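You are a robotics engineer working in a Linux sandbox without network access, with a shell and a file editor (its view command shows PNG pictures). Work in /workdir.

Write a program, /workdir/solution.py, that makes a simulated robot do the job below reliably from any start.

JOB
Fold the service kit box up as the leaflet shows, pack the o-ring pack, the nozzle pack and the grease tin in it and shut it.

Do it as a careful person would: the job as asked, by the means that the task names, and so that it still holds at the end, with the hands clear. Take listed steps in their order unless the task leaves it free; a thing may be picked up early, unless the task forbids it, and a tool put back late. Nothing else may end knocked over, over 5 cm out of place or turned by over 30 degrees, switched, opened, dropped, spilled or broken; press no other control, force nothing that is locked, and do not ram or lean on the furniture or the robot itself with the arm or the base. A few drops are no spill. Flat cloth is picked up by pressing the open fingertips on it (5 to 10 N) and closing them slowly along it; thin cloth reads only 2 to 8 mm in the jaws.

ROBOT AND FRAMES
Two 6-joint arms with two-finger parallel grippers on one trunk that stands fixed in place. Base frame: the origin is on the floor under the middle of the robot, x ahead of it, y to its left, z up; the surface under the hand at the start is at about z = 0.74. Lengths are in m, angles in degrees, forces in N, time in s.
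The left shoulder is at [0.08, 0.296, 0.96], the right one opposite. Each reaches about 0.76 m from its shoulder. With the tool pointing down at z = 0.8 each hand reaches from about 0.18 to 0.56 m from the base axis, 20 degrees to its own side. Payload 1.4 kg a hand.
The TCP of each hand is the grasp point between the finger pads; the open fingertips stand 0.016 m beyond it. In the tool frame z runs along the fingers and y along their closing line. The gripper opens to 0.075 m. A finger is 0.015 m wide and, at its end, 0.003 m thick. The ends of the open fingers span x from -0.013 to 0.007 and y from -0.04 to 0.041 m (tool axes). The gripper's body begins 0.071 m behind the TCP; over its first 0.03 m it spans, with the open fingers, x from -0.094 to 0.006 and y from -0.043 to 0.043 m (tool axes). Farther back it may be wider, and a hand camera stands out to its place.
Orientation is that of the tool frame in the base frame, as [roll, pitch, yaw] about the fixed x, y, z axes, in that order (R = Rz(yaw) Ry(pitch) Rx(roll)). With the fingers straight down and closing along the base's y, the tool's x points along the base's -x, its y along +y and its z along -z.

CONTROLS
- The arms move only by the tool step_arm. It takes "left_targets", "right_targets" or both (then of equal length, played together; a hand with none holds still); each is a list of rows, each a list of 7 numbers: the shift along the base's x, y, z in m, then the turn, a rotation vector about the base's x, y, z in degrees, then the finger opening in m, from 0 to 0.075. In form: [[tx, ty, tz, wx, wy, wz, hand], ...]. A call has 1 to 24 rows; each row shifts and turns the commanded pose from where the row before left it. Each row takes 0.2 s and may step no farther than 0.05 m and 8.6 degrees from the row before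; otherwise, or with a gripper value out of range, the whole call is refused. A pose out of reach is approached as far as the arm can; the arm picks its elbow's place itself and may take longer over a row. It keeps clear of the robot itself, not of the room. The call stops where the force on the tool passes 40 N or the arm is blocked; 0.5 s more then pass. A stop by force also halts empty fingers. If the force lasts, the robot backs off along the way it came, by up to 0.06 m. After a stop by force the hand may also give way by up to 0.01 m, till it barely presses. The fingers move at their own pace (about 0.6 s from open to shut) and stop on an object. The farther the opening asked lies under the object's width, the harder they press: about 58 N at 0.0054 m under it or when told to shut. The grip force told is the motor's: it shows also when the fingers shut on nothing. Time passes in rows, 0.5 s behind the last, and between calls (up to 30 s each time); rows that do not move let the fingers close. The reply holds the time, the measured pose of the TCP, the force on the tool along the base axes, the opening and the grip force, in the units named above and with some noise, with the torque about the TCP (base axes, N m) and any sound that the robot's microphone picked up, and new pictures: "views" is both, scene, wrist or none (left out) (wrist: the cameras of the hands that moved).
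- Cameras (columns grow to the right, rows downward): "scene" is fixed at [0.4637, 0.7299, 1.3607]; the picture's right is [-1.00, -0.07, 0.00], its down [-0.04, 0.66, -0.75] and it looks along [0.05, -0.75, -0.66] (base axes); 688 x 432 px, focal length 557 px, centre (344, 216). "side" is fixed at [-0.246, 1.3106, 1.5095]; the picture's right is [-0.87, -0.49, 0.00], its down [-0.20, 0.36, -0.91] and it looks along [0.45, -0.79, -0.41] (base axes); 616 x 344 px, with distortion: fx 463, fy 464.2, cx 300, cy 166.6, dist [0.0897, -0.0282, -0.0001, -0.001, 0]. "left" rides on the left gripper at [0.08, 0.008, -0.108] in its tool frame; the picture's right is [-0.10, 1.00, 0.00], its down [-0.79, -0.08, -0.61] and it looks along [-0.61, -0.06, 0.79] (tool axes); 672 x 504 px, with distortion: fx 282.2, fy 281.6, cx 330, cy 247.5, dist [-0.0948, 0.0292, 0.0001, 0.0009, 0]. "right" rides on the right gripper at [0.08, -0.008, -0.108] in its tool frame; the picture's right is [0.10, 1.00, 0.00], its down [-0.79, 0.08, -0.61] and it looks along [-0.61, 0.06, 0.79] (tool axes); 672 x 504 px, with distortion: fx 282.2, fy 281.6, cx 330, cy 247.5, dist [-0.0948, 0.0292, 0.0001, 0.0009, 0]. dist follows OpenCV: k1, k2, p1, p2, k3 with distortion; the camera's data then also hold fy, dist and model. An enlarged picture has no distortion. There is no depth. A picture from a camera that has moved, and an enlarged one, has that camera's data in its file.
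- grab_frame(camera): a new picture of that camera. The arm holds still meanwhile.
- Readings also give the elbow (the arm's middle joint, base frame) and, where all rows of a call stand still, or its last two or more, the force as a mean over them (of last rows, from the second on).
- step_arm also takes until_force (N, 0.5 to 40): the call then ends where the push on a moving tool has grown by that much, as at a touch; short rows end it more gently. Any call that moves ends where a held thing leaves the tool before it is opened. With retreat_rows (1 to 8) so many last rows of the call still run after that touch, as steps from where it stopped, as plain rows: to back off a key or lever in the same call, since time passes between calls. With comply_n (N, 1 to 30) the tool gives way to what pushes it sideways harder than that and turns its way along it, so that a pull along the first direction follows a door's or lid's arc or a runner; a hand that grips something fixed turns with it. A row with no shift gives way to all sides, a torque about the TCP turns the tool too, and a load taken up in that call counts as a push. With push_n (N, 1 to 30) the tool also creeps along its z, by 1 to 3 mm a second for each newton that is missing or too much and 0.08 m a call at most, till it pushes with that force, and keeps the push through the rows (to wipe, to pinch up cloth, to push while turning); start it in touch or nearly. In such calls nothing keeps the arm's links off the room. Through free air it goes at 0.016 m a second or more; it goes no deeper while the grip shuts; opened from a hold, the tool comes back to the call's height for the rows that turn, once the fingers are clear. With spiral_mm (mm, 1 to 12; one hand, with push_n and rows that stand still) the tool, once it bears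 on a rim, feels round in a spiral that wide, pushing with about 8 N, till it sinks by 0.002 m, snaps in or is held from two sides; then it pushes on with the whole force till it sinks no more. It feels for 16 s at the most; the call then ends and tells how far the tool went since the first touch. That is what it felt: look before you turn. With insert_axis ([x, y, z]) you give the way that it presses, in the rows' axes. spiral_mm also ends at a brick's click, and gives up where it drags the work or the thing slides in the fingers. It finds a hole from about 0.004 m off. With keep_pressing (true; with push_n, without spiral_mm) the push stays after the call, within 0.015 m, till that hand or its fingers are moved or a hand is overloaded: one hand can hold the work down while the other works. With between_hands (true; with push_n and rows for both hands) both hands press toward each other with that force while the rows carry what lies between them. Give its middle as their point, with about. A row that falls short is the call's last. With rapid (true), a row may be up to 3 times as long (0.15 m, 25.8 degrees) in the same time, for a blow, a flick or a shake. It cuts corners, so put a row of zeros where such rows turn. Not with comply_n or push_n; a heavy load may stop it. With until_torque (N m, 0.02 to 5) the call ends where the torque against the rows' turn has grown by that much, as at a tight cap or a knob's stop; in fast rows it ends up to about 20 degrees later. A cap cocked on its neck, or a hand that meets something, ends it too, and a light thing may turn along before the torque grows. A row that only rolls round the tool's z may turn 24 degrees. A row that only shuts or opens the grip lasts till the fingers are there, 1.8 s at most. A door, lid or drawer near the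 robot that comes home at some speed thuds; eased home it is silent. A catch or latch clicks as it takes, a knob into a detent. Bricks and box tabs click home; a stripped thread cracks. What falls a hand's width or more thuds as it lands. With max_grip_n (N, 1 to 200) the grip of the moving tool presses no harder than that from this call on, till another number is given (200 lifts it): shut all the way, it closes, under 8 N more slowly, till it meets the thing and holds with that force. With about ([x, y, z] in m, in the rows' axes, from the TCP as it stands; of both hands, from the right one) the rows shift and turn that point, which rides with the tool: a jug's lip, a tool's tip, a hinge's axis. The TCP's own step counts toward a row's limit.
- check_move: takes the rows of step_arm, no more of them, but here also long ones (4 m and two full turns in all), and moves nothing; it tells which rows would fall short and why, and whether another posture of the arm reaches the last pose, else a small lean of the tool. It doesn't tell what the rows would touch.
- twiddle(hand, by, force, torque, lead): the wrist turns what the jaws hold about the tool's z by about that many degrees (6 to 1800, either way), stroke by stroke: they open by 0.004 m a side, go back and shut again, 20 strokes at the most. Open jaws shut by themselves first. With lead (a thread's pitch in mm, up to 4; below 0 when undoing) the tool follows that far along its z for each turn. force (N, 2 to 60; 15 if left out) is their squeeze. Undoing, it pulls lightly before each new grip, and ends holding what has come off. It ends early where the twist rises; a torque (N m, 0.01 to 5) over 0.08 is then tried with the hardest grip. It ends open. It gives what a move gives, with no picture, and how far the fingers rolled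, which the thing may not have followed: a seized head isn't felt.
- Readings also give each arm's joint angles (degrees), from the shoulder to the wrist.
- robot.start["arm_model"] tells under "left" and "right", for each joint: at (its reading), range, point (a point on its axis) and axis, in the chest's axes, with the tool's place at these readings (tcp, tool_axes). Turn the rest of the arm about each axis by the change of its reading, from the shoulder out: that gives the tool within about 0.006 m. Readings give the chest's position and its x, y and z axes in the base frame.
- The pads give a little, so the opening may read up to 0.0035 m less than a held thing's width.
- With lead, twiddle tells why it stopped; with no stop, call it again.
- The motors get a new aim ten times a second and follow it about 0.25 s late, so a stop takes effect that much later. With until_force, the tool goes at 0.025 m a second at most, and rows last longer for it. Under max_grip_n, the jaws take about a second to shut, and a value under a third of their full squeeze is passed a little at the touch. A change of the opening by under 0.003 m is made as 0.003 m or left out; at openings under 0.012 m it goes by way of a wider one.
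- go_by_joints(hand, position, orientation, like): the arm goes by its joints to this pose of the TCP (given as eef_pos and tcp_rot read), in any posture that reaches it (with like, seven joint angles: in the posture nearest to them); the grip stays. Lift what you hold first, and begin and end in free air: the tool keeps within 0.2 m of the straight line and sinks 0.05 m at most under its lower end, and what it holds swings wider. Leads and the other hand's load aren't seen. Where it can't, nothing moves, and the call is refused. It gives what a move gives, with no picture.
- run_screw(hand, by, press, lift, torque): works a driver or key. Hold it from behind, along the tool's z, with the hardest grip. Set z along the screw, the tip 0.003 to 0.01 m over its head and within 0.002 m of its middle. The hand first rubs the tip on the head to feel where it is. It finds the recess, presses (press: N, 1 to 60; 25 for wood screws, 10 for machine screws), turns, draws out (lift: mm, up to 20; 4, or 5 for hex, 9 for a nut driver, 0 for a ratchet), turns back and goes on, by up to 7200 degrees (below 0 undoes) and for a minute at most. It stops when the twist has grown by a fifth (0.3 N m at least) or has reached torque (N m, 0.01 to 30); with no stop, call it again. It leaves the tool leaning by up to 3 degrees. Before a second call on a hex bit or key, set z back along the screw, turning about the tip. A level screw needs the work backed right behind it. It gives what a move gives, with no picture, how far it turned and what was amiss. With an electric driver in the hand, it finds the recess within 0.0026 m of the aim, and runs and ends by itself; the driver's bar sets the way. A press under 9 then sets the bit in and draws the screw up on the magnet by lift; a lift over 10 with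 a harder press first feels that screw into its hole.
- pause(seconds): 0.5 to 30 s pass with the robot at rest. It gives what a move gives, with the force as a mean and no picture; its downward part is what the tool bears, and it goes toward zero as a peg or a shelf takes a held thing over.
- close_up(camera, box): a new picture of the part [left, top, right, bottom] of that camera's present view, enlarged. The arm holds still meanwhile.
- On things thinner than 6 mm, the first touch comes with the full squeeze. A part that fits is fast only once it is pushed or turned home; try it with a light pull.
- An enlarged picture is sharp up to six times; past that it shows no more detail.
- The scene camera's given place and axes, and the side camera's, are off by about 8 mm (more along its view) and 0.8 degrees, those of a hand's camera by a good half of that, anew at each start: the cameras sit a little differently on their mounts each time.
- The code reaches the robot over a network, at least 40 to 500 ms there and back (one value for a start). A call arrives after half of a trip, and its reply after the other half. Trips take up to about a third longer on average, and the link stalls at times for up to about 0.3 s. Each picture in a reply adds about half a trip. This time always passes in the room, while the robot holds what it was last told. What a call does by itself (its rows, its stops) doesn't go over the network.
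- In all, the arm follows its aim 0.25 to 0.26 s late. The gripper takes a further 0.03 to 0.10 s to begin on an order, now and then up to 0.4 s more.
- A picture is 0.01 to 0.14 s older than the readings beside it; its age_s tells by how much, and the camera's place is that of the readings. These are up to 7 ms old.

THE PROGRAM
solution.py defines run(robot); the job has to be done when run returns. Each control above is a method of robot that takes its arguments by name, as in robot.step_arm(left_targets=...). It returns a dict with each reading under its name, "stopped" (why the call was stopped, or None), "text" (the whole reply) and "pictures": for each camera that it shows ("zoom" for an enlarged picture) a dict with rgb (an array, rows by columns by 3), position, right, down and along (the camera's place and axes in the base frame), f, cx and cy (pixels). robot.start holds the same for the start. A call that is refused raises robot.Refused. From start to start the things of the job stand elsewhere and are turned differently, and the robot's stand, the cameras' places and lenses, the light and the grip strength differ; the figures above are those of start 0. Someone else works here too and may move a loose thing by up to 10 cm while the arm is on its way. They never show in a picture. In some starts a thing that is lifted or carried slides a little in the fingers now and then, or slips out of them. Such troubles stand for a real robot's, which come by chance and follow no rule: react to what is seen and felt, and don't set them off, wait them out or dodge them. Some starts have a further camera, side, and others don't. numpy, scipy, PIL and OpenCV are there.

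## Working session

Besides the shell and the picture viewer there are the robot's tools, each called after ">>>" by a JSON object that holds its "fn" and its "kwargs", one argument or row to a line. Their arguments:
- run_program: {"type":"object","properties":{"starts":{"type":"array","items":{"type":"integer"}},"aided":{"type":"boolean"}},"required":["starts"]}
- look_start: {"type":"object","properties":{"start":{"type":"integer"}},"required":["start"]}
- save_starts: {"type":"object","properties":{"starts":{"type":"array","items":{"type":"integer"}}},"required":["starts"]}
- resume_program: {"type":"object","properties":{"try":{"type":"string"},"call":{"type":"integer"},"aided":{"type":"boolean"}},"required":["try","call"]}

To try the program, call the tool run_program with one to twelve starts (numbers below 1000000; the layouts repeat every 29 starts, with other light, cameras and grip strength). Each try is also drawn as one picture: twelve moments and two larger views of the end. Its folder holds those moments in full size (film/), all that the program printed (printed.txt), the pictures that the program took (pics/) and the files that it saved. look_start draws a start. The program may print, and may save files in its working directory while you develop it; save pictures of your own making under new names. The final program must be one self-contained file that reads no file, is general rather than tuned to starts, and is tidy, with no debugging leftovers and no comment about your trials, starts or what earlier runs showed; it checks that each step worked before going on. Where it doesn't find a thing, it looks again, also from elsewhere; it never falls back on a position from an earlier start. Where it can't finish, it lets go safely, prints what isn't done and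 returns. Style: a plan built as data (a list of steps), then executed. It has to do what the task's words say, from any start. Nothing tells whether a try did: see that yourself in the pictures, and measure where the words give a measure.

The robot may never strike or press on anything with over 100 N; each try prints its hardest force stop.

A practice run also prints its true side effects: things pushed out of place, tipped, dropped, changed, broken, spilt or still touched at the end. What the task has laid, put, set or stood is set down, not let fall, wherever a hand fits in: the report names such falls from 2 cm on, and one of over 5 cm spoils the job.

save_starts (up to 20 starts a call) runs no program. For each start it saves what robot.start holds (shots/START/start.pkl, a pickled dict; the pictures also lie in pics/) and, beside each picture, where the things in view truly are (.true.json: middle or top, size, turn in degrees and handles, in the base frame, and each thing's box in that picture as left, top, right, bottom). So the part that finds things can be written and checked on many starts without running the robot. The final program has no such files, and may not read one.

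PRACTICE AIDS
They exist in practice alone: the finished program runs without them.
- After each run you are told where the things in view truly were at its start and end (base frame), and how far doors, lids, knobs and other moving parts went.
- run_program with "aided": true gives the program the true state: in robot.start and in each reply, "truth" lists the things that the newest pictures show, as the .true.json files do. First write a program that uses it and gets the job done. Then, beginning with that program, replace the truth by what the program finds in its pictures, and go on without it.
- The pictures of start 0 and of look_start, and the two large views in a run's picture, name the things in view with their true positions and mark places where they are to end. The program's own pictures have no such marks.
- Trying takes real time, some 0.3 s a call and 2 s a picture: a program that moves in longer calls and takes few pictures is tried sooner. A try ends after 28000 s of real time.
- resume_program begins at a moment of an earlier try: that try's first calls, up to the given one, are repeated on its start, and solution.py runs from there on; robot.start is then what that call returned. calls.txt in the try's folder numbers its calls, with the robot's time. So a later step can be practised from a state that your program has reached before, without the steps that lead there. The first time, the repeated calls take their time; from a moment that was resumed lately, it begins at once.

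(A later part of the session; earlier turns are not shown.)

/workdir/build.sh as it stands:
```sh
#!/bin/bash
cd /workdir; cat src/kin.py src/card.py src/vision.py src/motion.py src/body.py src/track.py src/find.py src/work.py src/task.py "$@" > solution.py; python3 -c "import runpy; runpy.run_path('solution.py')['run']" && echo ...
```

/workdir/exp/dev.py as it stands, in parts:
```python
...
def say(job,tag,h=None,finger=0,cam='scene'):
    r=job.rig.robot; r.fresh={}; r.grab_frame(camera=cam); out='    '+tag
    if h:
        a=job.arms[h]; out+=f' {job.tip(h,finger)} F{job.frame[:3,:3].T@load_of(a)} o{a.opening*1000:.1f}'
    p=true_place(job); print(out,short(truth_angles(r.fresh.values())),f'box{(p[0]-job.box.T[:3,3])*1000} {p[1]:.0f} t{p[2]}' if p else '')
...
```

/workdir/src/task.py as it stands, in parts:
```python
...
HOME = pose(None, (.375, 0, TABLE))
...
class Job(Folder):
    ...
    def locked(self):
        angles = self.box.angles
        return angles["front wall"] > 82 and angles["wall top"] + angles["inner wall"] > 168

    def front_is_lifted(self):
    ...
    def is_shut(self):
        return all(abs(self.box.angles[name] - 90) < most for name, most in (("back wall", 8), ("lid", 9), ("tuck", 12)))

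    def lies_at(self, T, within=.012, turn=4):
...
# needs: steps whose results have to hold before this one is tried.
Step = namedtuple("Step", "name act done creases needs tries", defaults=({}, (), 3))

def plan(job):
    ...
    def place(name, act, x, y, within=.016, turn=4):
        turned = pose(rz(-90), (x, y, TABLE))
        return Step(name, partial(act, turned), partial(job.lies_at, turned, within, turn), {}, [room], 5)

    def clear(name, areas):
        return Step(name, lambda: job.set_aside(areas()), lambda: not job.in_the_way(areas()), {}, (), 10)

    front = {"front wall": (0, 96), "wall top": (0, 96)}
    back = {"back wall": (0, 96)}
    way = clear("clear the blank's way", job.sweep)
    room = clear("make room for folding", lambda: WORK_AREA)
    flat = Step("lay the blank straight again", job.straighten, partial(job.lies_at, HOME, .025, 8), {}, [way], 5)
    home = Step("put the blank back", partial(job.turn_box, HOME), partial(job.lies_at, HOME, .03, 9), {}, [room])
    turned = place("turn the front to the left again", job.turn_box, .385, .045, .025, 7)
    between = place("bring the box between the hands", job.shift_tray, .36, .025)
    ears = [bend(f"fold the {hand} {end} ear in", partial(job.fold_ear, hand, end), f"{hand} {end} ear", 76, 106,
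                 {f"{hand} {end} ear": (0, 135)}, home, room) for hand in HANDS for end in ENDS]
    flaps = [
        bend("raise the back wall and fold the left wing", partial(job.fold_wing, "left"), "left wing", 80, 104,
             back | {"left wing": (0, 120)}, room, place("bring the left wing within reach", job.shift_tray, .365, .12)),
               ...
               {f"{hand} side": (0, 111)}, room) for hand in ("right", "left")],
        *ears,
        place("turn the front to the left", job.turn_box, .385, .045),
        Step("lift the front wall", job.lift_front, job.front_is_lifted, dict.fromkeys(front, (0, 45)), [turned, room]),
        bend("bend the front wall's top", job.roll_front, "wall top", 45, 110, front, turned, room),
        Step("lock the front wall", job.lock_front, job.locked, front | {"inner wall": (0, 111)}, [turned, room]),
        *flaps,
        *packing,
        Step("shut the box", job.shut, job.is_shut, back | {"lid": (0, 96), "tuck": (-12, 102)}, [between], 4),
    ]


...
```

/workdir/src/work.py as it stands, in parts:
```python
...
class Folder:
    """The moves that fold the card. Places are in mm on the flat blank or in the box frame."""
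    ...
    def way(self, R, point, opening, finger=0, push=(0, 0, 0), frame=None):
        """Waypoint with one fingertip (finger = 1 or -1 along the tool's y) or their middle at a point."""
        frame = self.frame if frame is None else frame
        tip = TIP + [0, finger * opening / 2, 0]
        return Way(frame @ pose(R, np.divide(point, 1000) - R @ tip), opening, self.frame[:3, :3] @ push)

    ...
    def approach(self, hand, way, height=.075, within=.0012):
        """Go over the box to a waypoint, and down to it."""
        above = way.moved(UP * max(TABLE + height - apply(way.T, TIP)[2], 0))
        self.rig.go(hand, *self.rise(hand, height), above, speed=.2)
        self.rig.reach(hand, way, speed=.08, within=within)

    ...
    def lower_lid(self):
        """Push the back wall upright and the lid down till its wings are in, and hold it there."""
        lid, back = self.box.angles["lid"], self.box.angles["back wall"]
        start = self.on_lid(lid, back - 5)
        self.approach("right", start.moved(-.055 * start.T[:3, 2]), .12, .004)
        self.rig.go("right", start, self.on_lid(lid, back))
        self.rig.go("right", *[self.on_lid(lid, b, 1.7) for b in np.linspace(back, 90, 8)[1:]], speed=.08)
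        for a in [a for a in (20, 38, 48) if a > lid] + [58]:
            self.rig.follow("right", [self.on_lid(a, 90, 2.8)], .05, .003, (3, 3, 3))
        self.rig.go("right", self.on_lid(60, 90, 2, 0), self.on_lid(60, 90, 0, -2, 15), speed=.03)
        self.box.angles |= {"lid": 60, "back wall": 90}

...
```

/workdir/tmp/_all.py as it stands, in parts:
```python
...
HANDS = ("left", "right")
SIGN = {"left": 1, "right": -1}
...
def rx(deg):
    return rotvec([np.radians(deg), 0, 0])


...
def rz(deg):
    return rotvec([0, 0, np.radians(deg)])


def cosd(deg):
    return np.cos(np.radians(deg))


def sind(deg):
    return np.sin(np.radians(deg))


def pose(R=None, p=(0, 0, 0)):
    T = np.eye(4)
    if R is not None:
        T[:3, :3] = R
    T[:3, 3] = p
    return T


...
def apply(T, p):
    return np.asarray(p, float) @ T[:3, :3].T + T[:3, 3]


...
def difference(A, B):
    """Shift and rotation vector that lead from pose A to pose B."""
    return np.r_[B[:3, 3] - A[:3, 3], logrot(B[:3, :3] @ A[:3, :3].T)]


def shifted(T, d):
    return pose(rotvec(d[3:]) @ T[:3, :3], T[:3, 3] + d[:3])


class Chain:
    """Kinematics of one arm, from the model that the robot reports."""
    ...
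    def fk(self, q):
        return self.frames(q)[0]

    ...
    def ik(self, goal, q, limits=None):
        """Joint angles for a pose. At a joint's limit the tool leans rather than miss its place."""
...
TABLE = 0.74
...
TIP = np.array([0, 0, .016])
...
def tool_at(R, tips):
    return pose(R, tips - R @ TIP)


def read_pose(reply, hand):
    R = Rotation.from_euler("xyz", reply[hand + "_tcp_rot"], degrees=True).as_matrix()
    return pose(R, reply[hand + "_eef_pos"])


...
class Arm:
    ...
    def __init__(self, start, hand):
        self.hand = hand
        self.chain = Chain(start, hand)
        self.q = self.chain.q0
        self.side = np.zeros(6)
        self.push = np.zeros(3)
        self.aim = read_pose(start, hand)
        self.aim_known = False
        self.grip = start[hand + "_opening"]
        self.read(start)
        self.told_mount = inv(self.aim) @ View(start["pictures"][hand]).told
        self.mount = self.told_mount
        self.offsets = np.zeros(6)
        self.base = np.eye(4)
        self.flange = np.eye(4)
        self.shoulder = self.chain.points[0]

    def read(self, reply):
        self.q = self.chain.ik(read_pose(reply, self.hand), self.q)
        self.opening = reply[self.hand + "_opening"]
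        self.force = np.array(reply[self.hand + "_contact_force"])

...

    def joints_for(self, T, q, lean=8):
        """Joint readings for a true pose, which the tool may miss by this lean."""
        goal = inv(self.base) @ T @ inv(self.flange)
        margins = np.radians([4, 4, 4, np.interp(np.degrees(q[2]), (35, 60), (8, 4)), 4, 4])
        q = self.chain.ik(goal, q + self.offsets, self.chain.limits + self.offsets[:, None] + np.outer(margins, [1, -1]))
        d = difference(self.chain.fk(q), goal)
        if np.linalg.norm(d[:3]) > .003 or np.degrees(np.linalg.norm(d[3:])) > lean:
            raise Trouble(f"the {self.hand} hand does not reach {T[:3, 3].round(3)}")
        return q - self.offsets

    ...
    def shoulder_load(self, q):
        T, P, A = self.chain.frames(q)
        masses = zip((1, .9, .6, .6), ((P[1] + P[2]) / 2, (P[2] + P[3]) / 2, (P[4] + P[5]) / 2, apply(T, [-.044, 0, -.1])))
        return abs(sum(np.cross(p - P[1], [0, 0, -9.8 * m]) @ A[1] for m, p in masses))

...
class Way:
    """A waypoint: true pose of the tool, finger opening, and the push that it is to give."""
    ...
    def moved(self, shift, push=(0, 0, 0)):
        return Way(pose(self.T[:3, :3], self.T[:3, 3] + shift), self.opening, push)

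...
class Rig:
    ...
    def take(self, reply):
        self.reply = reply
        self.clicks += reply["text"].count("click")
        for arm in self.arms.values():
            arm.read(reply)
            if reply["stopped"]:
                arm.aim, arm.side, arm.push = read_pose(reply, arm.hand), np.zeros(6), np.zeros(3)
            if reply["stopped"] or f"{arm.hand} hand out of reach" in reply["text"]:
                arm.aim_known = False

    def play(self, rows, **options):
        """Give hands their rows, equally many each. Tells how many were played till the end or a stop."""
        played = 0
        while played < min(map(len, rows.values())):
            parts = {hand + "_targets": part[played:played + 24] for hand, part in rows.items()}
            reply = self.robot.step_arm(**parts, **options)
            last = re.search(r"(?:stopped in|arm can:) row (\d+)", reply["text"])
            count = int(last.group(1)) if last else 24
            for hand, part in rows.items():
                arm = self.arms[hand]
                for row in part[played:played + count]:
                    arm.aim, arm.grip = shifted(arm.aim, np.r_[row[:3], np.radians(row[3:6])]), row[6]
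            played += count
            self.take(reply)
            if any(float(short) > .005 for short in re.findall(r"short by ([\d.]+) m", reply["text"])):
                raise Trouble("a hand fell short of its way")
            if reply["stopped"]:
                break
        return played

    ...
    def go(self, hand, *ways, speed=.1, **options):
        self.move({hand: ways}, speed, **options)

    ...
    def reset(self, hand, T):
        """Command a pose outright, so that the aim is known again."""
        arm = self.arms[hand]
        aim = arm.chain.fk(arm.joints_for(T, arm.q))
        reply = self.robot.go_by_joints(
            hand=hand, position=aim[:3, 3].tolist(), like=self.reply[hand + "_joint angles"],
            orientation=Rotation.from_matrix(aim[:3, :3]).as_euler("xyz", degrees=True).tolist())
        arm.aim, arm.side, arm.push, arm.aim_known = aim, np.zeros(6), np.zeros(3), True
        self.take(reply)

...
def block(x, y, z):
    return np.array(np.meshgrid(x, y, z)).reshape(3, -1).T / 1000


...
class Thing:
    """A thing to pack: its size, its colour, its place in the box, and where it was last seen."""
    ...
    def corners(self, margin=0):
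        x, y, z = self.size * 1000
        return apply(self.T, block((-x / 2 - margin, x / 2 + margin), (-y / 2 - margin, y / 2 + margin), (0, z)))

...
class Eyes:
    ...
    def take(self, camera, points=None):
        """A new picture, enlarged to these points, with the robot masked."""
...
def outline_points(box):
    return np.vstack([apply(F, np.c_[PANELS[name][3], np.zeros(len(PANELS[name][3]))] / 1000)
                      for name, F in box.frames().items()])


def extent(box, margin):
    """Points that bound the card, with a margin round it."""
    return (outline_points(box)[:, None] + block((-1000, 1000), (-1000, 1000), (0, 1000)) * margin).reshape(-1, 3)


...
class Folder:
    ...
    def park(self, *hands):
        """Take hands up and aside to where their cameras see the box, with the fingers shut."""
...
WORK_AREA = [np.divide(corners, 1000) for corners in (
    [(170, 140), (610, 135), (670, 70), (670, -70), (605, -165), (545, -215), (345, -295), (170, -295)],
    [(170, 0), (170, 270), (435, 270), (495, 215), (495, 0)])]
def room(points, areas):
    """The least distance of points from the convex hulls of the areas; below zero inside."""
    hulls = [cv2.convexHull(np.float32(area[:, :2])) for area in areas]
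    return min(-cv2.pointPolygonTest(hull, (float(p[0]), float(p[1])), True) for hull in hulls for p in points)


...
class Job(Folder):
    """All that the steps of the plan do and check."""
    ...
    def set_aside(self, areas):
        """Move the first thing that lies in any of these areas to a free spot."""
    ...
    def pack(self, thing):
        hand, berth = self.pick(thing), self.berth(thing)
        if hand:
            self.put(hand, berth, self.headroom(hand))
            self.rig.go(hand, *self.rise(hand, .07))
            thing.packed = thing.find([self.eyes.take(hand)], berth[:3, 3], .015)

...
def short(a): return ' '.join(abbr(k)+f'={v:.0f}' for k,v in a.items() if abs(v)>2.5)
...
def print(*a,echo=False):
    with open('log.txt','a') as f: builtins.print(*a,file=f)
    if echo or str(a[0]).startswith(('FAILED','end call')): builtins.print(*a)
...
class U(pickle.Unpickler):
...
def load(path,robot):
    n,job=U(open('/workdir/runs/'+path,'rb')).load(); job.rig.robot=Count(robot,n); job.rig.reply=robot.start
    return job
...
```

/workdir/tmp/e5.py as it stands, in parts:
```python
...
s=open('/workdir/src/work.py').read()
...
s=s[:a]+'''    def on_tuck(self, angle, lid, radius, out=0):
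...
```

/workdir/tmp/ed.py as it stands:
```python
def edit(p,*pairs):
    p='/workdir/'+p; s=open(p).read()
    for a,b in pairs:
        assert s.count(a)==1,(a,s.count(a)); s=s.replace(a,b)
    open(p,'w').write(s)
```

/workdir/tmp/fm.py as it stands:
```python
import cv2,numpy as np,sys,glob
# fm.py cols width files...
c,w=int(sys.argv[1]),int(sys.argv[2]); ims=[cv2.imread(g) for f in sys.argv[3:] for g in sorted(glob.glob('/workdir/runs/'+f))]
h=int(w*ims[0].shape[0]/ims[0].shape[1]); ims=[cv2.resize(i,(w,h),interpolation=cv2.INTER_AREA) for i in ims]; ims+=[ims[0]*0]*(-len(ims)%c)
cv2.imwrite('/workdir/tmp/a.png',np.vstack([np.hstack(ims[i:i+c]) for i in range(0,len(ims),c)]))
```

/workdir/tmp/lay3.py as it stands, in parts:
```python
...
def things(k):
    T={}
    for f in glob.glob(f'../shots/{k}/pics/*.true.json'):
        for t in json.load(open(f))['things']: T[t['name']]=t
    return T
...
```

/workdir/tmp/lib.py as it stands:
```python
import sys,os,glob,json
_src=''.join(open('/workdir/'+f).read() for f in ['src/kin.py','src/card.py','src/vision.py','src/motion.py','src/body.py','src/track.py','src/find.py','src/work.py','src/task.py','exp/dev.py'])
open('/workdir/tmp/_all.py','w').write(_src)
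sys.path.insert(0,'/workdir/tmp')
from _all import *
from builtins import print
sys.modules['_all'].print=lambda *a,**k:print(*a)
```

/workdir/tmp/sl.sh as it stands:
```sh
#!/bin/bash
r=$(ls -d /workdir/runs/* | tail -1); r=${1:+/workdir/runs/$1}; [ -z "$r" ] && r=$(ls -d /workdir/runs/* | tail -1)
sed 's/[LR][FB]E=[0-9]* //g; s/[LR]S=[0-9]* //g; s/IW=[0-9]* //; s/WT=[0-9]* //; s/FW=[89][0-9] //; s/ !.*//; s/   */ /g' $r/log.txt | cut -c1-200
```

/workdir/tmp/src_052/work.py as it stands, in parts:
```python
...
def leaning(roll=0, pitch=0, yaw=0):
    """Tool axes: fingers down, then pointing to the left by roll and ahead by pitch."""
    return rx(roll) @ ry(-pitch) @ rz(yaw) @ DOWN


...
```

```bash
cd /workdir/tmp; python3 - <<'E'
from ed import edit
edit('src/motion.py',
('''        self.q = self.chain.ik(read_pose(reply, self.hand), self.q)
''','''        self.q = self.chain.ik(read_pose(reply, self.hand), np.radians(reply[self.hand + "_joint angles"])[Chain.REAL])
'''),
('''        self.q = self.chain.q0
        self.side''','''        self.side'''),
('def joints_for(self, T, q, lean=8):','def joints_for(self, T, q, lean=25):'),
('''            if reply["stopped"]:
                arm.aim, arm.side, arm.push = read_pose(reply, arm.hand), np.zeros(6), np.zeros(3)
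            if reply["stopped"] or f"{arm.hand} hand out of reach" in reply["text"]:
                arm.aim_known = False
''','''            if reply["stopped"] or f"{arm.hand} hand out of reach" in reply["text"]:
                arm.aim, arm.side, arm.push, arm.aim_known = read_pose(reply, arm.hand), np.zeros(6), np.zeros(3), False
'''))
E
cat > fake.py <<'E'
"""Kinematic stand-in for the robot, for running the real Rig code offline."""
from lib import *
import _all as A
class Fake:
    class Refused(Exception): pass
    def __init__(s,job):
        s.job=job; s.cmd={h:a.aim.copy() for h,a in job.arms.items()}; s.qc={h:a.chain.ik(a.aim,a.q) for h,a in job.arms.items()}
        s.q={h:a.q.copy() for h,a in job.arms.items()}; s.o={h:a.opening for h,a in job.arms.items()}; s.n=0; s.t=0; s.margin=99; s.short=[]; s.low=9; s.trace=[]; s.truth={}; s.fresh={}; s.width=None
    def reply(s,text=''):
        r=dict(text=text,stopped=None,time_s=s.t); s.n+=1
        for h,a in s.job.arms.items():
            T=a.chain.fk(s.q[h]); r|={h+'_eef_pos':T[:3,3],h+'_tcp_rot':Rotation.from_matrix(T[:3,:3]).as_euler('xyz',degrees=True),h+'_opening':s.o[h],h+'_contact_force':[0,0,0],h+'_joint angles':np.insert(np.degrees(s.q[h]),2,0).tolist()}
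        return r
    def settle(s,h):
        a=s.job.arms[h]; f=a.FRICTION+a.FRICTION_PER_LOAD*a.shoulder_load(s.q[h]); c=s.qc[h]-a.SAG; s.q[h]=np.clip(s.q[h],c-f,c+f)
        s.trace.append((h,s.q[h].copy(),s.o[h]))
    def step_arm(s,**k):
        rows={h:k[h+'_targets'] for h in HANDS if h+'_targets' in k}
        for i in range(len(next(iter(rows.values())))):
            s.t+=.2
            for h,r in rows.items():
                r=np.array(r[i]); a=s.job.arms[h]
                if np.linalg.norm(r[:3])>.05 or np.linalg.norm(r[3:6])>8.6: raise s.Refused('row too long')
                T=shifted(s.cmd[h],np.r_[r[:3],np.radians(r[3:6])]); q=a.chain.ik(T,s.qc[h],a.chain.limits+[-.5,.5])
                m=np.degrees(np.minimum(q-a.chain.limits[:,0],a.chain.limits[:,1]-q)); e=np.linalg.norm(difference(a.chain.fk(q),T)[:3])
                if m.min()<s.margin: s.margin=m.min(); s.joint=m.argmin()+1
                if m.min()<0 or e>.002:
                    s.short.append((h,m.argmin()+1,round(m.min(),1),(T[:3,3]*1000).round())); return s.reply(f'{h} hand out of reach, approached as far as the arm can: row {i+1} short by 0.012 m')
                s.cmd[h],s.qc[h]=T,q; s.o[h]=r[6]; s.settle(h)
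        s.t+=1; return s.reply()
    def go_by_joints(s,hand,position,orientation,like):
        a=s.job.arms[hand]; T=pose(Rotation.from_euler('xyz',orientation,degrees=True).as_matrix(),position); s.cmd[hand]=T; s.qc[hand]=a.chain.ik(T,s.qc[hand]); s.settle(hand); return s.reply()
    def pause(s,seconds): s.t+=seconds; return s.reply()
def fresh(path):
    n,job=U(open('/workdir/runs/'+path,'rb')).load(); r=job.rig.robot=Fake(job); job.rig.reply=r.reply(); job.eyes.take=lambda *a:None; return job
A.Job.check_hold=lambda s,h:None
A.Thing.find=lambda *a:True
E
cat > f1.py <<'E'
from fake import *
from multiprocessing import Pool
def one(a):
    k,x,y,yaw,mode=a
    job=fresh('068_start14/ck_19.pkl' if mode else '068_start14/ck_2.pkl'); r=job.rig.robot
    for i,t in enumerate(job.things): t.T=pose(None,(2+i,2,TABLE))
    t=job.things[k]; t.T=pose(rz(yaw),(x/1000,y/1000,TABLE)); out=''
    if room(t.corners(),[outline_points(job.box)])<0: return None
    try:
        for n in range(3):
            if mode: job.pack(t)
            else: job.in_the_way=lambda areas:[t]; job.set_aside(WORK_AREA)
            job.park(*HANDS)
            if t.packed or t.aside.any(): break
        else: out='never '+str((t.T[:2,3]*1000).round())
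    except Trouble as e: out='T '+str(e)[:60]+' '+' '.join(l.split(' in ')[-1].strip() for l in traceback.format_exc().split('\n') if ' in ' in l and 'File' in l)[4:]
    if out or r.short or r.margin<1.5: return a,out,r.short,round(r.margin,1),r.joint
np.set_printoptions(precision=3)
rng=np.random.default_rng(0); cases=[]
for i in range(int(sys.argv[1])):
    k=rng.integers(3); cases.append((int(k),int(rng.uniform(200,720 if k else 640)),int(rng.uniform(-420,-90) if k else rng.uniform(60,380)),int(rng.uniform(0,180)),int(rng.integers(2))))
with Pool(4) as p: res=[r for r in p.map(one,cases) if r]
print(len(res),'of',len(cases))
for r in sorted(res,key=lambda r:r[0][1])[:40]: print(*r)
E
nproc; time python3 f1.py 200
```

```text
2multiprocessing.pool.RemoteTraceback: 
"""
Traceback (most recent call last):
  File "/workdir/tmp/f1.py", line 17, in one
    if out or r.short or r.margin<1.5: return a,out,r.short,round(r.margin,1),r.joint
                                                                              ^^^^^^^
AttributeError: 'Fake' object has no attribute 'joint'
"""

The above exception was the direct cause of the following exception:

Traceback (most recent call last):
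  File "/workdir/tmp/f1.py", line 22, in <module>
    with Pool(4) as p: res=[r for r in p.map(one,cases) if r]
                                       ~~~~~^^^^^^^^^^^
AttributeError: 'Fake' object has no attribute 'joint'

real	0m20.704s
user	0m39.835s
sys	0m0.614s
```

```bash
cd /workdir/tmp; sed -i 's/s.margin=99;/s.margin=99; s.joint=0;/' fake.py; sed -i 's/Pool(4)/Pool(2)/' f1.py; export OMP_NUM_THREADS=1 OPENBLAS_NUM_THREADS=1; time python3 f1.py 200
```

```text
30 of 200
(1, 217, -179, 31, 1) T the right hand does not reach [0.409 0.08  0.778] pack put go move rows_along aims_along joints_for [] 4.9 4
(1, 237, -162, 85, 1) T the right hand does not reach [0.409 0.08  0.778] pack put go move rows_along aims_along joints_for [] 4.1 4
(1, 245, -279, 71, 1) T the right hand does not reach [0.409 0.08  0.778] pack put go move rows_along aims_along joints_for [] 3.3 4
(1, 248, -290, 13, 1) T the right hand does not reach [0.409 0.08  0.778] pack put go move rows_along aims_along joints_for [] 5.0 4
(1, 255, -270, 71, 1) T the right hand does not reach [0.409 0.08  0.778] pack put go move rows_along aims_along joints_for [] 3.5 4
(1, 276, -327, 131, 1) T the right hand does not reach [0.409 0.08  0.778] pack put go move rows_along aims_along joints_for [] 4.3 4
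(1, 285, -192, 64, 1) T the right hand does not reach [0.409 0.08  0.778] pack put go move rows_along aims_along joints_for [] 4.8 4
(1, 299, -397, 139, 1) T the right hand does not reach [0.409 0.08  0.778] pack put go move rows_along aims_along joints_for [] 5.1 4
(1, 328, -373, 120, 1) T the right hand does not reach [0.409 0.08  0.778] pack put go move rows_along aims_along joints_for [] 5.1 4
(1, 334, -338, 139, 1) T the right hand does not reach [0.409 0.08  0.778] pack put go move rows_along aims_along joints_for [] 5.2 4
(1, 382, -363, 70, 1) T the right hand does not reach [0.409 0.08  0.778] pack put go move rows_along aims_along joints_for [] 4.5 4
(1, 416, -292, 110, 1) T the right hand does not reach [0.409 0.08  0.778] pack put go move rows_along aims_along joints_for [] 4.8 4
(1, 416, -359, 140, 1) T the right hand does not reach [0.409 0.08  0.778] pack put go move rows_along aims_along joints_for [] 3.7 4
(1, 439, -170, 87, 1) T the right hand does not reach [0.409 0.08  0.778] pack put go move rows_along aims_along joints_for [] 4.8 4
(1, 465, -306, 179, 1) T the right hand does not reach [0.409 0.08  0.778] pack put go move rows_along aims_along joints_for [] 4.8 4
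(1, 500, -355, 94, 1) T the right hand does not reach [0.409 0.08  0.778] pack put go move rows_along aims_along joints_for [] 4.7 4
(1, 503, -406, 128, 1) T the right hand does not reach [0.409 0.08  0.778] pack put go move rows_along aims_along joints_for [] 3.4 4
(1, 525, -103, 66, 1) T the right hand does not reach [0.409 0.08  0.778] pack put go move rows_along aims_along joints_for [] 5.3 4
(1, 538, -192, 70, 1) T the right hand does not reach [0.409 0.08  0.778] pack put go move rows_along aims_along joints_for [] 4.7 4
(1, 543, -392, 104, 1) T the right hand does not reach [0.409 0.08  0.778] pack put go move rows_along aims_along joints_for [] 4.4 4
(1, 551, -235, 69, 1) T the right hand does not reach [0.409 0.08  0.778] pack put go move rows_along aims_along joints_for [] 5.1 4
(1, 562, -374, 56, 1) T the right hand does not reach [0.409 0.08  0.778] pack put go move rows_along aims_along joints_for [] 5.0 4
(1, 591, -118, 85, 1) T the right hand does not reach [0.409 0.08  0.778] pack put go move rows_along aims_along joints_for [] 4.9 4
(1, 627, -290, 84, 1) T the right hand does not reach [0.409 0.08  0.778] pack put go move rows_along aims_along joints_for [] 5.4 4
(1, 629, -244, 146, 1) T the right hand does not reach [0.409 0.08  0.778] pack put go move rows_along aims_along joints_for [] 5.0 4
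(1, 686, -150, 0, 1) T the right hand does not reach [0.409 0.08  0.778] pack put go move rows_along aims_along joints_for [] 5.4 4
(1, 690, -155, 22, 1) T the right hand does not reach [0.409 0.08  0.778] pack put go move rows_along aims_along joints_for [] 4.8 4
(1, 699, -220, 92, 1) T the right hand does not reach [0.409 0.08  0.778] pack put go move rows_along aims_along joints_for [] 5.2 4
(1, 712, -278, 151, 1) T the right hand does not reach [0.409 0.08  0.778] pack put go move rows_along aims_along joints_for [] 5.0 4
(2, 717, -106, 82, 1) T the right hand does not reach [ 0.707 -0.109  0.902] pack pick approach go move rows_along aims_along joints_for [] 99 0
real	0m19.507s
user	0m37.391s
sys	0m0.414s
```

```bash
cd /workdir/tmp; sed -i "s/^    for i,t in enumerate(job.things): t.T=pose(None,(2+i,2,TABLE))/&\n    if mode: job.box.T=pose(rz(-90+(x%9-4)),(.36+(x%25-12)\/1000,.025+(y%25-12)\/1000,TABLE))/" f1.py; export OMP_NUM_THREADS=1 OPENBLAS_NUM_THREADS=1; time python3 f1.py 700
```

```text
2 of 700
(1, 708, -114, 166, 1) T the right hand does not reach [ 0.698 -0.117  0.902] pack pick approach go move rows_along aims_along joints_for [] 99 0
(2, 717, -106, 82, 1) T the right hand does not reach [ 0.707 -0.109  0.902] pack pick approach go move rows_along aims_along joints_for [] 99 0
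real	1m15.009s
user	2m20.712s
sys	0m0.790s
```

```bash
cd /workdir; for s in 17 19 10 11 14 13 2 5; do echo == $s; sed -n '/^\[12\]/,/^\[15\]/p' runs/068_start$s/log.txt | grep look | sed 's/[LR][FB]E=[0-9]* *//g; s/[LR]S=[0-9]* *//g; s/ !.*//; s/ cpu.*box/ /; s/   */ /g' | cut -c1-200; done
```

```text
== 17
 look401 [380.4 42.7] -90.4 || off[-3.4 7.3] 1.0 true: 
 look418 [379.4 42. ] -90.4 || off[-3.4 7. ] 0.9 true: 
 look435 [379.2 41.7] -90.4 || off[-3.2 7.3] 1.0 true: 
 look456 [378.7 41.4] -90.4 || off[-3.7 7.6] 1.0 true: 
== 19
 look374 [377.3 45.7] -90.1 || off[ -0.3 -10.7] -1.1 true: 
 look392 [376.4 45.6] -90.0 || off[ -0.4 -10.6] -1.1 true: 
 look410 [376.2 45.1] -90.0 FW=3 WT=26 IW=4 || off[ -0.2 -10.1] -1.1 true: IW=0 WT=31
 look442 [380.2 46.4] -90.3 FW=13 WT=59 IW=3 || off[ -0.2 -10.4] -1.4 true: WT=62
== 10
 look390 [382.9 44.4] -90.3 || off[ -5.9 -11.4] -2.0 true: 
 look409 [382.8 44.3] -90.4 WT=31 IW=3 || off[ -5.8 -11.3] -1.9 true: 
 look440 [385.8 44.3] -90.7 FW=11 WT=58 || off[ -5.8 -11.3] -1.6 true: 
== 11
 look367 [381.7 46.3] -90.7 || off[ 6.3 -4.3] -0.4 true: 
 look386 [381.5 46.2] -90.7 FW=5 WT=21 IW=3 || off[ 5.5 -4.2] -0.4 true: WT=23
 look413 [384.4 48.9] -90.5 FW=13 WT=61 || off[ 5.6 -4.9] -0.6 true: 
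== 14
 look368 [376. 43.8] -90.6 || off[-1. 6.2] 1.2 true: 
 look383 [375.4 42.3] -90.3 WT=26 || off[-1.4 6.7] 0.9 true: IW=-1 WT=29
 look412 [378.5 41.8] -90.5 FW=13 WT=61 || off[-1.5 6.2] 1.1 true: 
== 13
 look331 [382.4 43.2] -90.8 || off[3.6 6.8] 1.3 true: 
 look347 [381.8 42.7] -90.8 FW=11 || off[3.2 6.3] 1.3 true: 
 look379 [384.9 44.4] -90.7 FW=15 WT=59 || off[3.1 6.6] 1.3 true: 
== 2
 look304 [383.1 43.7] -90.4 || off[ 4.9 -1.7] -0.1 true: 
 look322 [382.4 42.7] -90.4 FW=12 || off[ 5.6 -1.7] -0.2 true: 
 look349 [386.7 44.9] -90.1 FW=12 WT=67 || off[ 5.3 -0.9] 0.1 true: IW=1
== 5
 look355 [382.8 45.6] -90.7 || off[ 2.2 -0.6] -0.4 true: 
 look375 [382.2 45.2] -90.7 FW=12 || off[ 2.8 -1.2] -0.5 true: 
 look406 [385.5 47.5] -90.6 FW=12 WT=65 || off[ 2.5 -0.5] 0.0 true: 
```

```bash
cd /workdir/tmp; python3 - <<'E'
from ed import edit
edit('src/work.py',
('''        self.approach("right", start.moved(-.055 * start.T[:3, 2]), .12, .004)
''','''        behind = tool_at(rx(-20) @ start.T[:3, :3], apply(start.T, TIP) - .055 * start.T[:3, 2] - (0, .022, 0))
        self.approach("right", Way(behind, start.opening), .12, .004)
'''))
edit('src/task.py',
('''        return all(abs(self.box.angles[name] - 90) < most for name, most in (("back wall", 8), ("lid", 9), ("tuck", 12)))
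''','''        angles = self.box.angles
        return abs(angles["back wall"] - 90) < 8 and abs(angles["lid"] - 90) < 9 and angles["tuck"] > 45
'''),
('defaults=({}, (), 3)','defaults=({}, (), 5)'),
('partial(job.lies_at, turned, within, turn), {}, [room], 5)','partial(job.lies_at, turned, within, turn), {}, [room])'),
('partial(job.lies_at, HOME, .025, 8), {}, [way], 5)','partial(job.lies_at, HOME, .025, 8), {}, [way])'),
('"tuck": (-12, 102)}, [between], 4),','"tuck": (-12, 102)}, [between]),'))
E
cat >> ../exp/dev.py <<'E'
def snap(job,tag,cam='scene',hand=None,size=.05):
    r=job.rig.robot
    if hand: pts=apply(job.arms[hand].T,TIP)+block(*[(-1000,1000)]*3)*size
    else: pts=extent(job.box,size)
    v=job.eyes.take(cam,pts); cv2.imwrite(f's_{r.n:04d}_{tag}.jpg',v.rgb[...,::-1]); return v
E
cat > ../exp/x6.py <<'E'
UNTIL=14
def lift_edge(self, hand, hinge, span, push, top=50, opening=.036, rolls=(-10, 16)):
    s = SIGN[hand]
    def on_edge(angle, push, out=0, up=0):
        R = leaning(s * np.interp(angle, (0, top), rolls), .25 * angle)
        point = (0, s * (hinge + span * cosd(angle) + out), span * sind(angle) + up)
        return self.way(R, point, opening, s, (0, -s * push * cosd(angle), -push * sind(angle) - 2 * (angle + up == 0)))
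    self.approach(hand, on_edge(0, 0, 5, 8)); say(self,'above',hand,s)
    self.rig.go(hand, on_edge(0, 0, 5, .1), on_edge(0, 0, 5), speed=.02); say(self,'down',hand,s); snap(self,'down',hand,hand,.025)
    self.rig.go(hand, on_edge(0, 1), on_edge(0, push), speed=.02); say(self,'push',hand,s); snap(self,'push',hand,hand,.025)
    for a in np.linspace(0, top, 11)[1:5]:
        self.rig.go(hand, on_edge(a, push), speed=.07); say(self,f'a{a}',hand,s)
        if a<11: snap(self,'a',hand,hand,.025)
    self.rig.go(hand, on_edge(10, 0), on_edge(10, 0, 15, 1), speed=.07)
    raise SystemExit
Folder.lift_edge=lift_edge
_run=run
def run(robot):
    try: _run(robot)
    except SystemExit: pass
E
cd ..; ./build.sh exp/dev.py exp/x6.py; grep '^\[13\]' runs/068_start17/log.txt
```

```text
built
[13] lift the front wall call 401 real903
```

>>> {"fn": "resume_program", "kwargs": {
  "try": "068_start17",
  "call": 401,
  "aided": true
}}

```text
start 17: the program ran to its end; ended at 811 s after 25 calls; force stops 0; side effects: kit mailer is still touched; picture: runs/069_start17/film.png
truly, at the start (base frame, m): service kit box middle [0.289, 0.004, 0.741], turned -76.0 degrees; o-ring pack middle [0.425, 0.3, 0.749], turned -10.0 degrees; service kit box inside top [0.29, 0.004, 0.743], turned -76.0 degrees; nozzle pack middle [0.481, -0.155, 0.749], turned 37.0 degrees; grease tin middle [0.331, -0.24, 0.749], turned -154.0 degrees; service kit box left back ear middle [0.352, 0.131, 0.741], turned to 0.0 degrees (shut 90.0, open 0.0); service kit box left side middle [0.263, 0.11, 0.741], turned to 0.0 degrees (shut 90.0, open 0.0); service kit box right side middle [0.314, -0.102, 0.741], turned to 0.0 degrees (shut 90.0, open 0.0); service kit box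 back wall middle [0.378, 0.025, 0.741], turned to -0.0 degrees (shut 90.0, open 0.0); service kit box left lid wing middle [0.441, 0.142, 0.741], turned to 0.0 degrees (shut 90.0, open 0.0); service kit box right back ear middle [0.403, -0.081, 0.741], turned to 0.0 degrees (shut 90.0, open 0.0); service kit box left front ear middle [0.171, 0.088, 0.741], turned to -0.0 degrees (shut 90.0, open 0.0); service kit box right front ear middle [0.223, -0.124, 0.741], turned to -0.0 degrees (shut 90.0, open 0.0); service kit box lid middle [0.462, 0.046, 0.741], turned to -0.0 degrees (shut 90.0, open 0.0); service kit box front wall middle [0.199, -0.018, 0.741], turned to -0.0 degrees (shut 90.0, open 0.0); service kit box wall top middle [0.174, -0.024, 0.741], turned to -0.0 degrees (shut 90.0, open 0.0)
truly, at the end (base frame, m): service kit box middle [0.376, 0.049, 0.741], turned -179.0 degrees; o-ring pack middle [0.517, 0.262, 0.749], turned 1.0 degrees; service kit box inside top [0.376, 0.047, 0.743], turned -179.0 degrees; nozzle pack middle [0.526, -0.263, 0.749], turned 0.0 degrees; grease tin middle [0.438, -0.305, 0.749], turned -154.0 degrees; service kit box inner wall middle [0.375, 0.192, 0.742], turned to 0.8 degrees (shut 90.0, open 0.0); service kit box wall top middle [0.375, 0.167, 0.742], turned to 0.7 degrees (shut 90.0, open 0.0); service kit box front wall middle [0.376, 0.141, 0.741], turned to -0.0 degrees (shut 90.0, open 0.0); service kit box back wall middle [0.377, -0.043, 0.741], turned to 0.1 degrees (shut 90.0, open 0.0); service kit box right back ear middle [0.313, -0.016, 0.767], turned to 91.8 degrees (shut 90.0, open 0.0); service kit box left back ear middle [0.441, -0.016, 0.767], turned to 90.3 degrees (shut 90.0, open 0.0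); service kit box right side middle [0.287, 0.048, 0.764], turned to 83.2 degrees (shut 90.0, open 0.0); service kit box left side middle [0.466, 0.05, 0.764], turned to 83.4 degrees (shut 90.0, open 0.0); service kit box right front ear middle [0.315, 0.117, 0.767], turned to 84.2 degrees (shut 90.0, open 0.0); service kit box left front ear middle [0.437, 0.121, 0.767], turned to 79.1 degrees (shut 90.0, open 0.0); service kit box lid middle [0.378, -0.129, 0.742], turned to -0.0 degrees (shut 90.0, open 0.0)
truly, parts that move: service kit box left back ear turns from 90 (shut) to 0 (open) degrees: 0 at the start, -6.8 to 151.2 on the way, 90.3 at the end; service kit box left side turns from 90 (shut) to 0 (open) degrees: 0 at the start, 0 to 139.2 on the way, 83.4 at the end; service kit box right side turns from 90 (shut) to 0 (open) degrees: 0 at the start, -0.1 to 139.1 on the way, 83.2 at the end; service kit box back wall turns from 90 (shut) to 0 (open) degrees: -0 at the start, -0.5 to 5.7 on the way, 0.1 at the end; service kit box left lid wing turns from 90 (shut) to 0 (open) degrees: 0 at the start, 0 to 2 on the way, 1.1 at the end; service kit box right back ear turns from 90 (shut) to 0 (open) degrees: 0 at the start, -6.8 to 153.5 on the way, 91.8 at the end; service kit box left front ear turns from 90 (shut) to 0 (open) degrees: -0 at the start, -6.7 to 158.3 on the way, 79.1 at the end; service kit box right front ear turns from 90 (shut) to 0 (open) degrees: -0 at the start, -6.6 to 152.8 on the way, 84.2 at the end
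resumed 068_start17/ck_13.pkl
```

```bash
cd /workdir/tmp; cat ../runs/069_start17/log.txt | sed 's/[LR][FB]E=[0-9]* *//g; s/[LR]S=[0-9]* *//g'; python3 fm.py 2 600 '069_start17/s_*.jpg'
```

```text
resumed 068_start17/ck_13.pkl
[13] lift the front wall call 401 real1
    above [ -0.7 168.1   8.2] F[-0.1  0.1 -0.3] o35.7 box[-3.4  7.3  1. ] 1 t0
    down [ -2.  169.1   0.8] F[ 0.1 -0.2 -2.7] o35.7 box[-3.4  7.3  1. ] 1 t0
    push [ -1.5 161.1   1.1] F[ 0.3 -8.4 -2.4] o36.5 box[-3.4  7.3  1. ] 1 t0
    a5.0 [ -1.2 160.4   6.8] F[-0.2 -8.1 -0.1] o36.5 FW=3 box[-4.4  6.3  1. ] 1 t0
    a10.0 [ -1.3 159.2  15.7] F[ 0.3 -8.1 -0.9] o36.5 IW=4 WT=4 FW=6 box[-4.4  6.3  1. ] 1 t0
    a15.0 [ -1.3 157.4  23.1] F[ 0.1 -7.9 -1.4] o36.5 IW=6 WT=6 FW=8 box[-4.4  6.3  1. ] 1 t0
    a20.0 [ -1.3 154.8  30.5] F[ 0.2 -7.7 -1.8] o36.5 IW=8 WT=9 FW=10 box[-4.4  6.3  1. ] 1 t0
```

View /workdir/tmp/a.png

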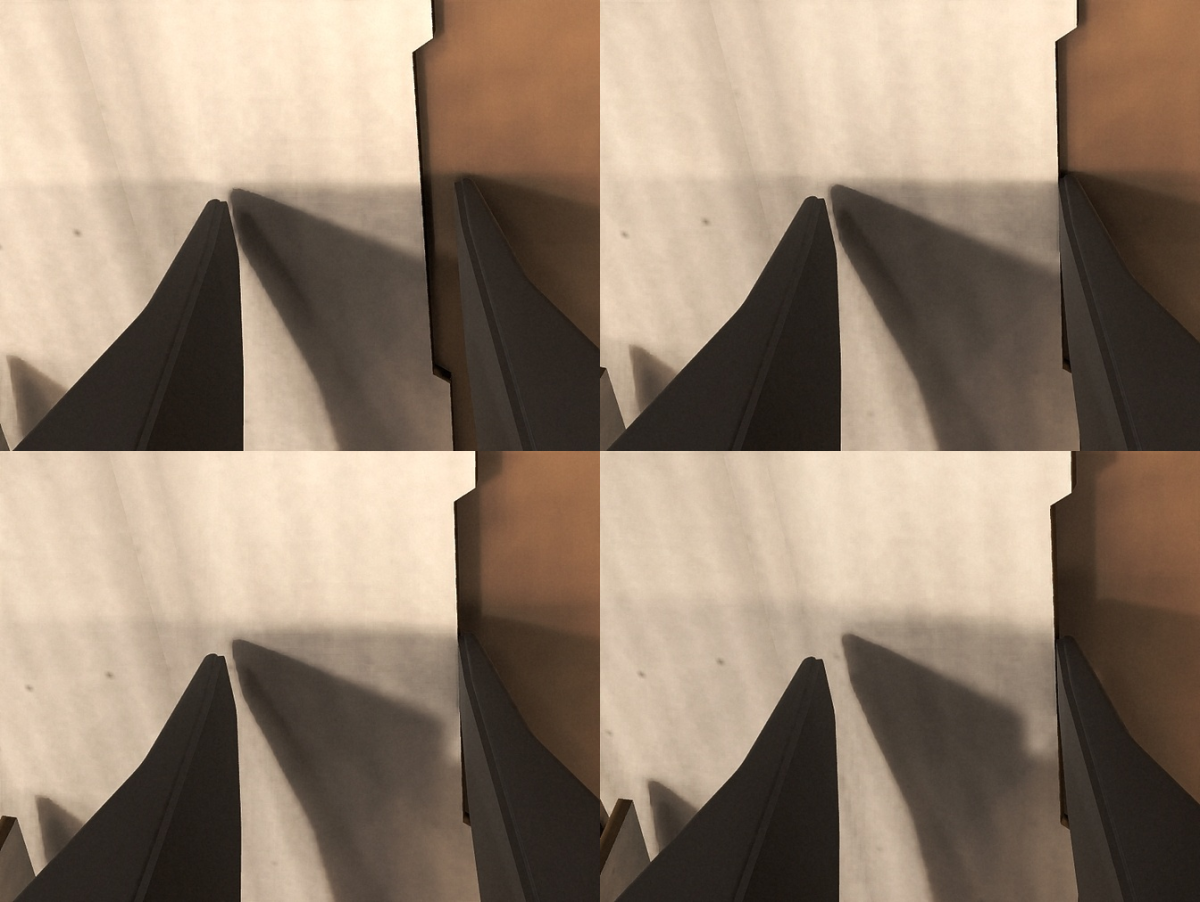

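```bash
cd /workdir; cat > exp/x6.py <<'E'
UNTIL=14
def lift_edge(self, hand, hinge, span, push, top=50, opening=.036, rolls=(-10, 16)):
    s = SIGN[hand]
    def on_edge(angle, push, out=0, up=0):
        R = leaning(s * np.interp(angle, (0, top), rolls), .25 * angle)
        point = (0, s * (hinge + span * cosd(angle) + out), span * sind(angle) + up)
        return self.way(R, point, opening, s, (0, -s * push * cosd(angle), -push * sind(angle) - 2 * (angle + up == 0)))
    for n in (2,4,6,8,11):
        self.approach(hand, on_edge(0, 0, 5, 8))
        self.rig.go(hand, on_edge(0, 0, 5, .1), on_edge(0, 0, 5), on_edge(0, 1), on_edge(0, push), speed=.02)
        say(self,'push',hand,s)
        A=np.linspace(0, top, 11)[1:n]
        self.rig.go(hand, *[on_edge(a, push) for a in A], speed=.07); say(self,f'a{A[-1]}',hand,s); snap(self,'a',hand,hand,.035)
        self.rig.go(hand, on_edge(10, 0), on_edge(10, 0, 15, 1), speed=.07); say(self,'off')
    raise SystemExit
Folder.lift_edge=lift_edge
_run=run
def run(robot):
    try: _run(robot)
    except SystemExit: pass
E
./build.sh exp/dev.py exp/x6.py
```

```text
built
```

>>> {"fn": "resume_program", "kwargs": {
  "try": "068_start17",
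  "call": 401,
  "aided": true
}}

```text
start 17: the program ran to its end; ended at 866 s after 66 calls; force stops 0; side effects: kit mailer is still touched; picture: runs/070_start17/film.png
truly, at the start (base frame, m): service kit box middle [0.289, 0.004, 0.741], turned -76.0 degrees; o-ring pack middle [0.425, 0.3, 0.749], turned -10.0 degrees; service kit box inside top [0.29, 0.004, 0.743], turned -76.0 degrees; nozzle pack middle [0.481, -0.155, 0.749], turned 37.0 degrees; grease tin middle [0.331, -0.24, 0.749], turned -154.0 degrees; service kit box left back ear middle [0.352, 0.131, 0.741], turned to 0.0 degrees (shut 90.0, open 0.0); service kit box left side middle [0.263, 0.11, 0.741], turned to 0.0 degrees (shut 90.0, open 0.0); service kit box right side middle [0.314, -0.102, 0.741], turned to 0.0 degrees (shut 90.0, open 0.0); service kit box back wall middle [0.378, 0.025, 0.741], turned to -0.0 degrees (shut 90.0, open 0.0); service kit box left lid wing middle [0.441, 0.142, 0.741], turned to 0.0 degrees (shut 90.0, open 0.0); service kit box right back ear middle [0.403, -0.081, 0.741], turned to 0.0 degrees (shut 90.0, open 0.0); service kit box left front ear middle [0.171, 0.088, 0.741], turned to -0.0 degrees (shut 90.0, open 0.0); service kit box right front ear middle [0.223, -0.124, 0.741], turned to -0.0 degrees (shut 90.0, open 0.0); service kit box lid middle [0.462, 0.046, 0.741], turned to -0.0 degrees (shut 90.0, open 0.0); service kit box front wall middle [0.199, -0.018, 0.741], turned to -0.0 degrees (shut 90.0, open 0.0); service kit box wall top middle [0.174, -0.024, 0.741], turned to -0.0 degrees (shut 90.0, open 0.0)
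truly, at the end (base frame, m): service kit box middle [0.376, 0.048, 0.741], turned -180.0 degrees; o-ring pack middle [0.517, 0.262, 0.749], turned 1.0 degrees; service kit box inside top [0.376, 0.047, 0.743], turned -180.0 degrees; nozzle pack middle [0.526, -0.263, 0.749], turned 0.0 degrees; grease tin middle [0.438, -0.305, 0.749], turned -154.0 degrees; service kit box inner wall middle [0.375, 0.189, 0.76], turned to 1.0 degrees (shut 90.0, open 0.0); service kit box wall top middle [0.375, 0.165, 0.753], turned to 0.8 degrees (shut 90.0, open 0.0); service kit box front wall middle [0.376, 0.14, 0.747], turned to 13.9 degrees (shut 90.0, open 0.0); service kit box right back ear middle [0.313, -0.017, 0.767], turned to 91.8 degrees (shut 90.0, open 0.0); service kit box back wall middle [0.377, -0.043, 0.741], turned to 0.1 degrees (shut 90.0, open 0.0); service kit box right side middle [0.287, 0.048, 0.764], turned to 83.1 degrees (shut 90.0, open 0.0); service kit box left back ear middle [0.441, -0.017, 0.767], turned to 90.2 degrees (shut 90.0, open 0.0); service kit box left side middle [0.465, 0.049, 0.764], turned to 83.3 degrees (shut 90.0, open 0.0); service kit box right front ear middle [0.315, 0.117, 0.767], turned to 84.2 degrees (shut 90.0, open 0.0); service kit box left front ear middle [0.437, 0.12, 0.767], turned to 79.1 degrees (shut 90.0, open 0.0); service kit box lid middle [0.378, -0.13, 0.742], turned to -0.1 degrees (shut 90.0, open 0.0)
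truly, parts that move: service kit box left back ear turns from 90 (shut) to 0 (open) degrees: 0 at the start, 0 to 90.3 on the way, 90.2 at the end; service kit box left side turns from 90 (shut) to 0 (open) degrees: 0 at the start, 0 to 83.5 on the way, 83.3 at the end; service kit box right side turns from 90 (shut) to 0 (open) degrees: 0 at the start, 0 to 83.2 on the way, 83.1 at the end; service kit box back wall turns from 90 (shut) to 0 (open) degrees: -0 at the start, -0 to 0.1 on the way, 0.1 at the end; service kit box left lid wing turns from 90 (shut) to 0 (open) degrees: 0 at the start, 0 to 0 on the way, 0 at the end; service kit box right back ear turns from 90 (shut) to 0 (open) degrees: 0 at the start, 0 to 91.8 on the way, 91.8 at the end; service kit box left front ear turns from 90 (shut) to 0 (open) degrees: -0 at the start, -0 to 79.1 on the way, 79.1 at the end; service kit box right front ear turns from 90 (shut) to 0 (open) degrees: -0 at the start, -0 to 84.2 on the way, 84.2 at the end
resumed 069_start17/ck_13.pkl
```

```bash
cd /workdir/tmp; ./sl.sh | sed 's/box\[.*//' ; cat ../runs/070_start17/log.txt | sed 's/[LR][FB]E=[0-9]* *//g; s/[LR]S=[0-9]* *//g' | grep -o 'o3.*\|off.*'; python3 fm.py 3 420 '070_start17/s_*.jpg'
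```

```text
resumed 069_start17/ck_13.pkl
[13] lift the front wall call 401 real0
 push [ -1. 161.3 1.2] F[ 0.3 -8.5 -2.3] o36.5 
 a5.0 [ -1.1 160.5 6.9] F[-0.2 -8.1 -0.3] o36.5 FW=3 
 off 
 push [ -1.4 160.6 1.2] F[ 0.4 -8.3 -2.3] o36.5 
 a15.0 [ -1.4 157. 22.4] F[-0. -7.7 -1.2] o36.5 FW=8 
 off 
 push [ -1.5 160.4 1.2] F[ 0.6 -8.3 -2. ] o36.5 
 a25.0 [ -1.3 150.7 36.7] F[-0.2 -7. -2.6] o36.5 FW=13 
 off 
 push [ -0.7 160.2 1.2] F[ 0.2 -8.2 -2.4] o36.5 
 a35.0 [ -0.6 143.1 49.1] F[-0.3 -6.5 -2.8] o36.5 FW=20 
 off FW=6 
 push [ -1. 158.6 1.2] F[ 0.1 -7.9 -2.4] o36.5 FW=4 
 a50.0 [ 0.1 126.5 64.9] F[-0.4 -5.5 -3. ] o36.3 FW=38 
 off FW=14 
o36.5 box[-3.4  7.3  1. ] 1 t0
o36.5 FW=3 box[-3.4  7.3  1. ] 1 t0
off box[-3.4  7.3  1. ] 1 t0
o36.5 box[-3.4  7.3  1. ] 1 t0
o36.5 IW=6 WT=7 FW=8 box[-3.4  6.3  1. ] 1 t0
off box[-3.4  6.3  1. ] 1 t0
o36.5 box[-3.4  6.3  1. ] 1 t0
o36.5 IW=11 WT=12 FW=13 box[-4.4  6.3  1. ] 1 t0
off box[-4.4  6.3  1. ] 1 t0
o36.5 box[-4.4  6.3  1. ] 1 t0
o36.5 IW=13 WT=14 FW=20 box[-4.4  6.3  1. ] 1 t0
off FW=6 box[-4.4  6.3  1. ] 1 t0
o36.5 FW=4 box[-4.4  6.3  1. ] 1 t0
o36.3 IW=12 WT=14 FW=38 box[-4.4  5.3  1. ] 1 t0
off FW=14 box[-4.4  5.3  1. ] 1 t0
```

```bash
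cd /workdir; sed -n 402,419p runs/068_start17/calls.txt | awk '{printf "%s %s %s; ",$1,$2,substr($4,1,4)}'; echo; sed -n 402,419p runs/070_start17/calls.txt | awk '{printf "%s %s %s; ",$1,$2,substr($4,1,4)}'; sed -i "s/    for n in (2,4,6,8,11):/    for n in (4,11):/; /say(self,'push',hand,s)/d" exp/x6.py; ./build.sh exp/dev.py exp/x6.py
```

```text
402 787.6 step; 403 789.5 step; 404 790.5 step; 405 793.3 step; 406 796.1 step; 407 798.0 step; 408 799.0 step; 409 800.0 step; 410 801.0 step; 411 803.4 step; 412 806.5 step; 413 815.1 paus; 414 818.9 step; 415 823.4 step; 416 823.5 clos; 417 823.7 clos; 418 823.9 clos; 419 828.8 step; 
402 787.1 step; 403 788.9 step; 404 789.9 step; 405 791.0 step; 406 792.0 step; 407 793.0 step; 408 795.8 step; 409 798.4 step; 410 800.3 step; 411 801.3 step; 412 802.5 step; 413 803.5 step; 414 804.5 step; 415 807.2 step; 416 807.3 grab; 417 808.4 step; 418 808.5 grab; 419 808.6 clos; built
```

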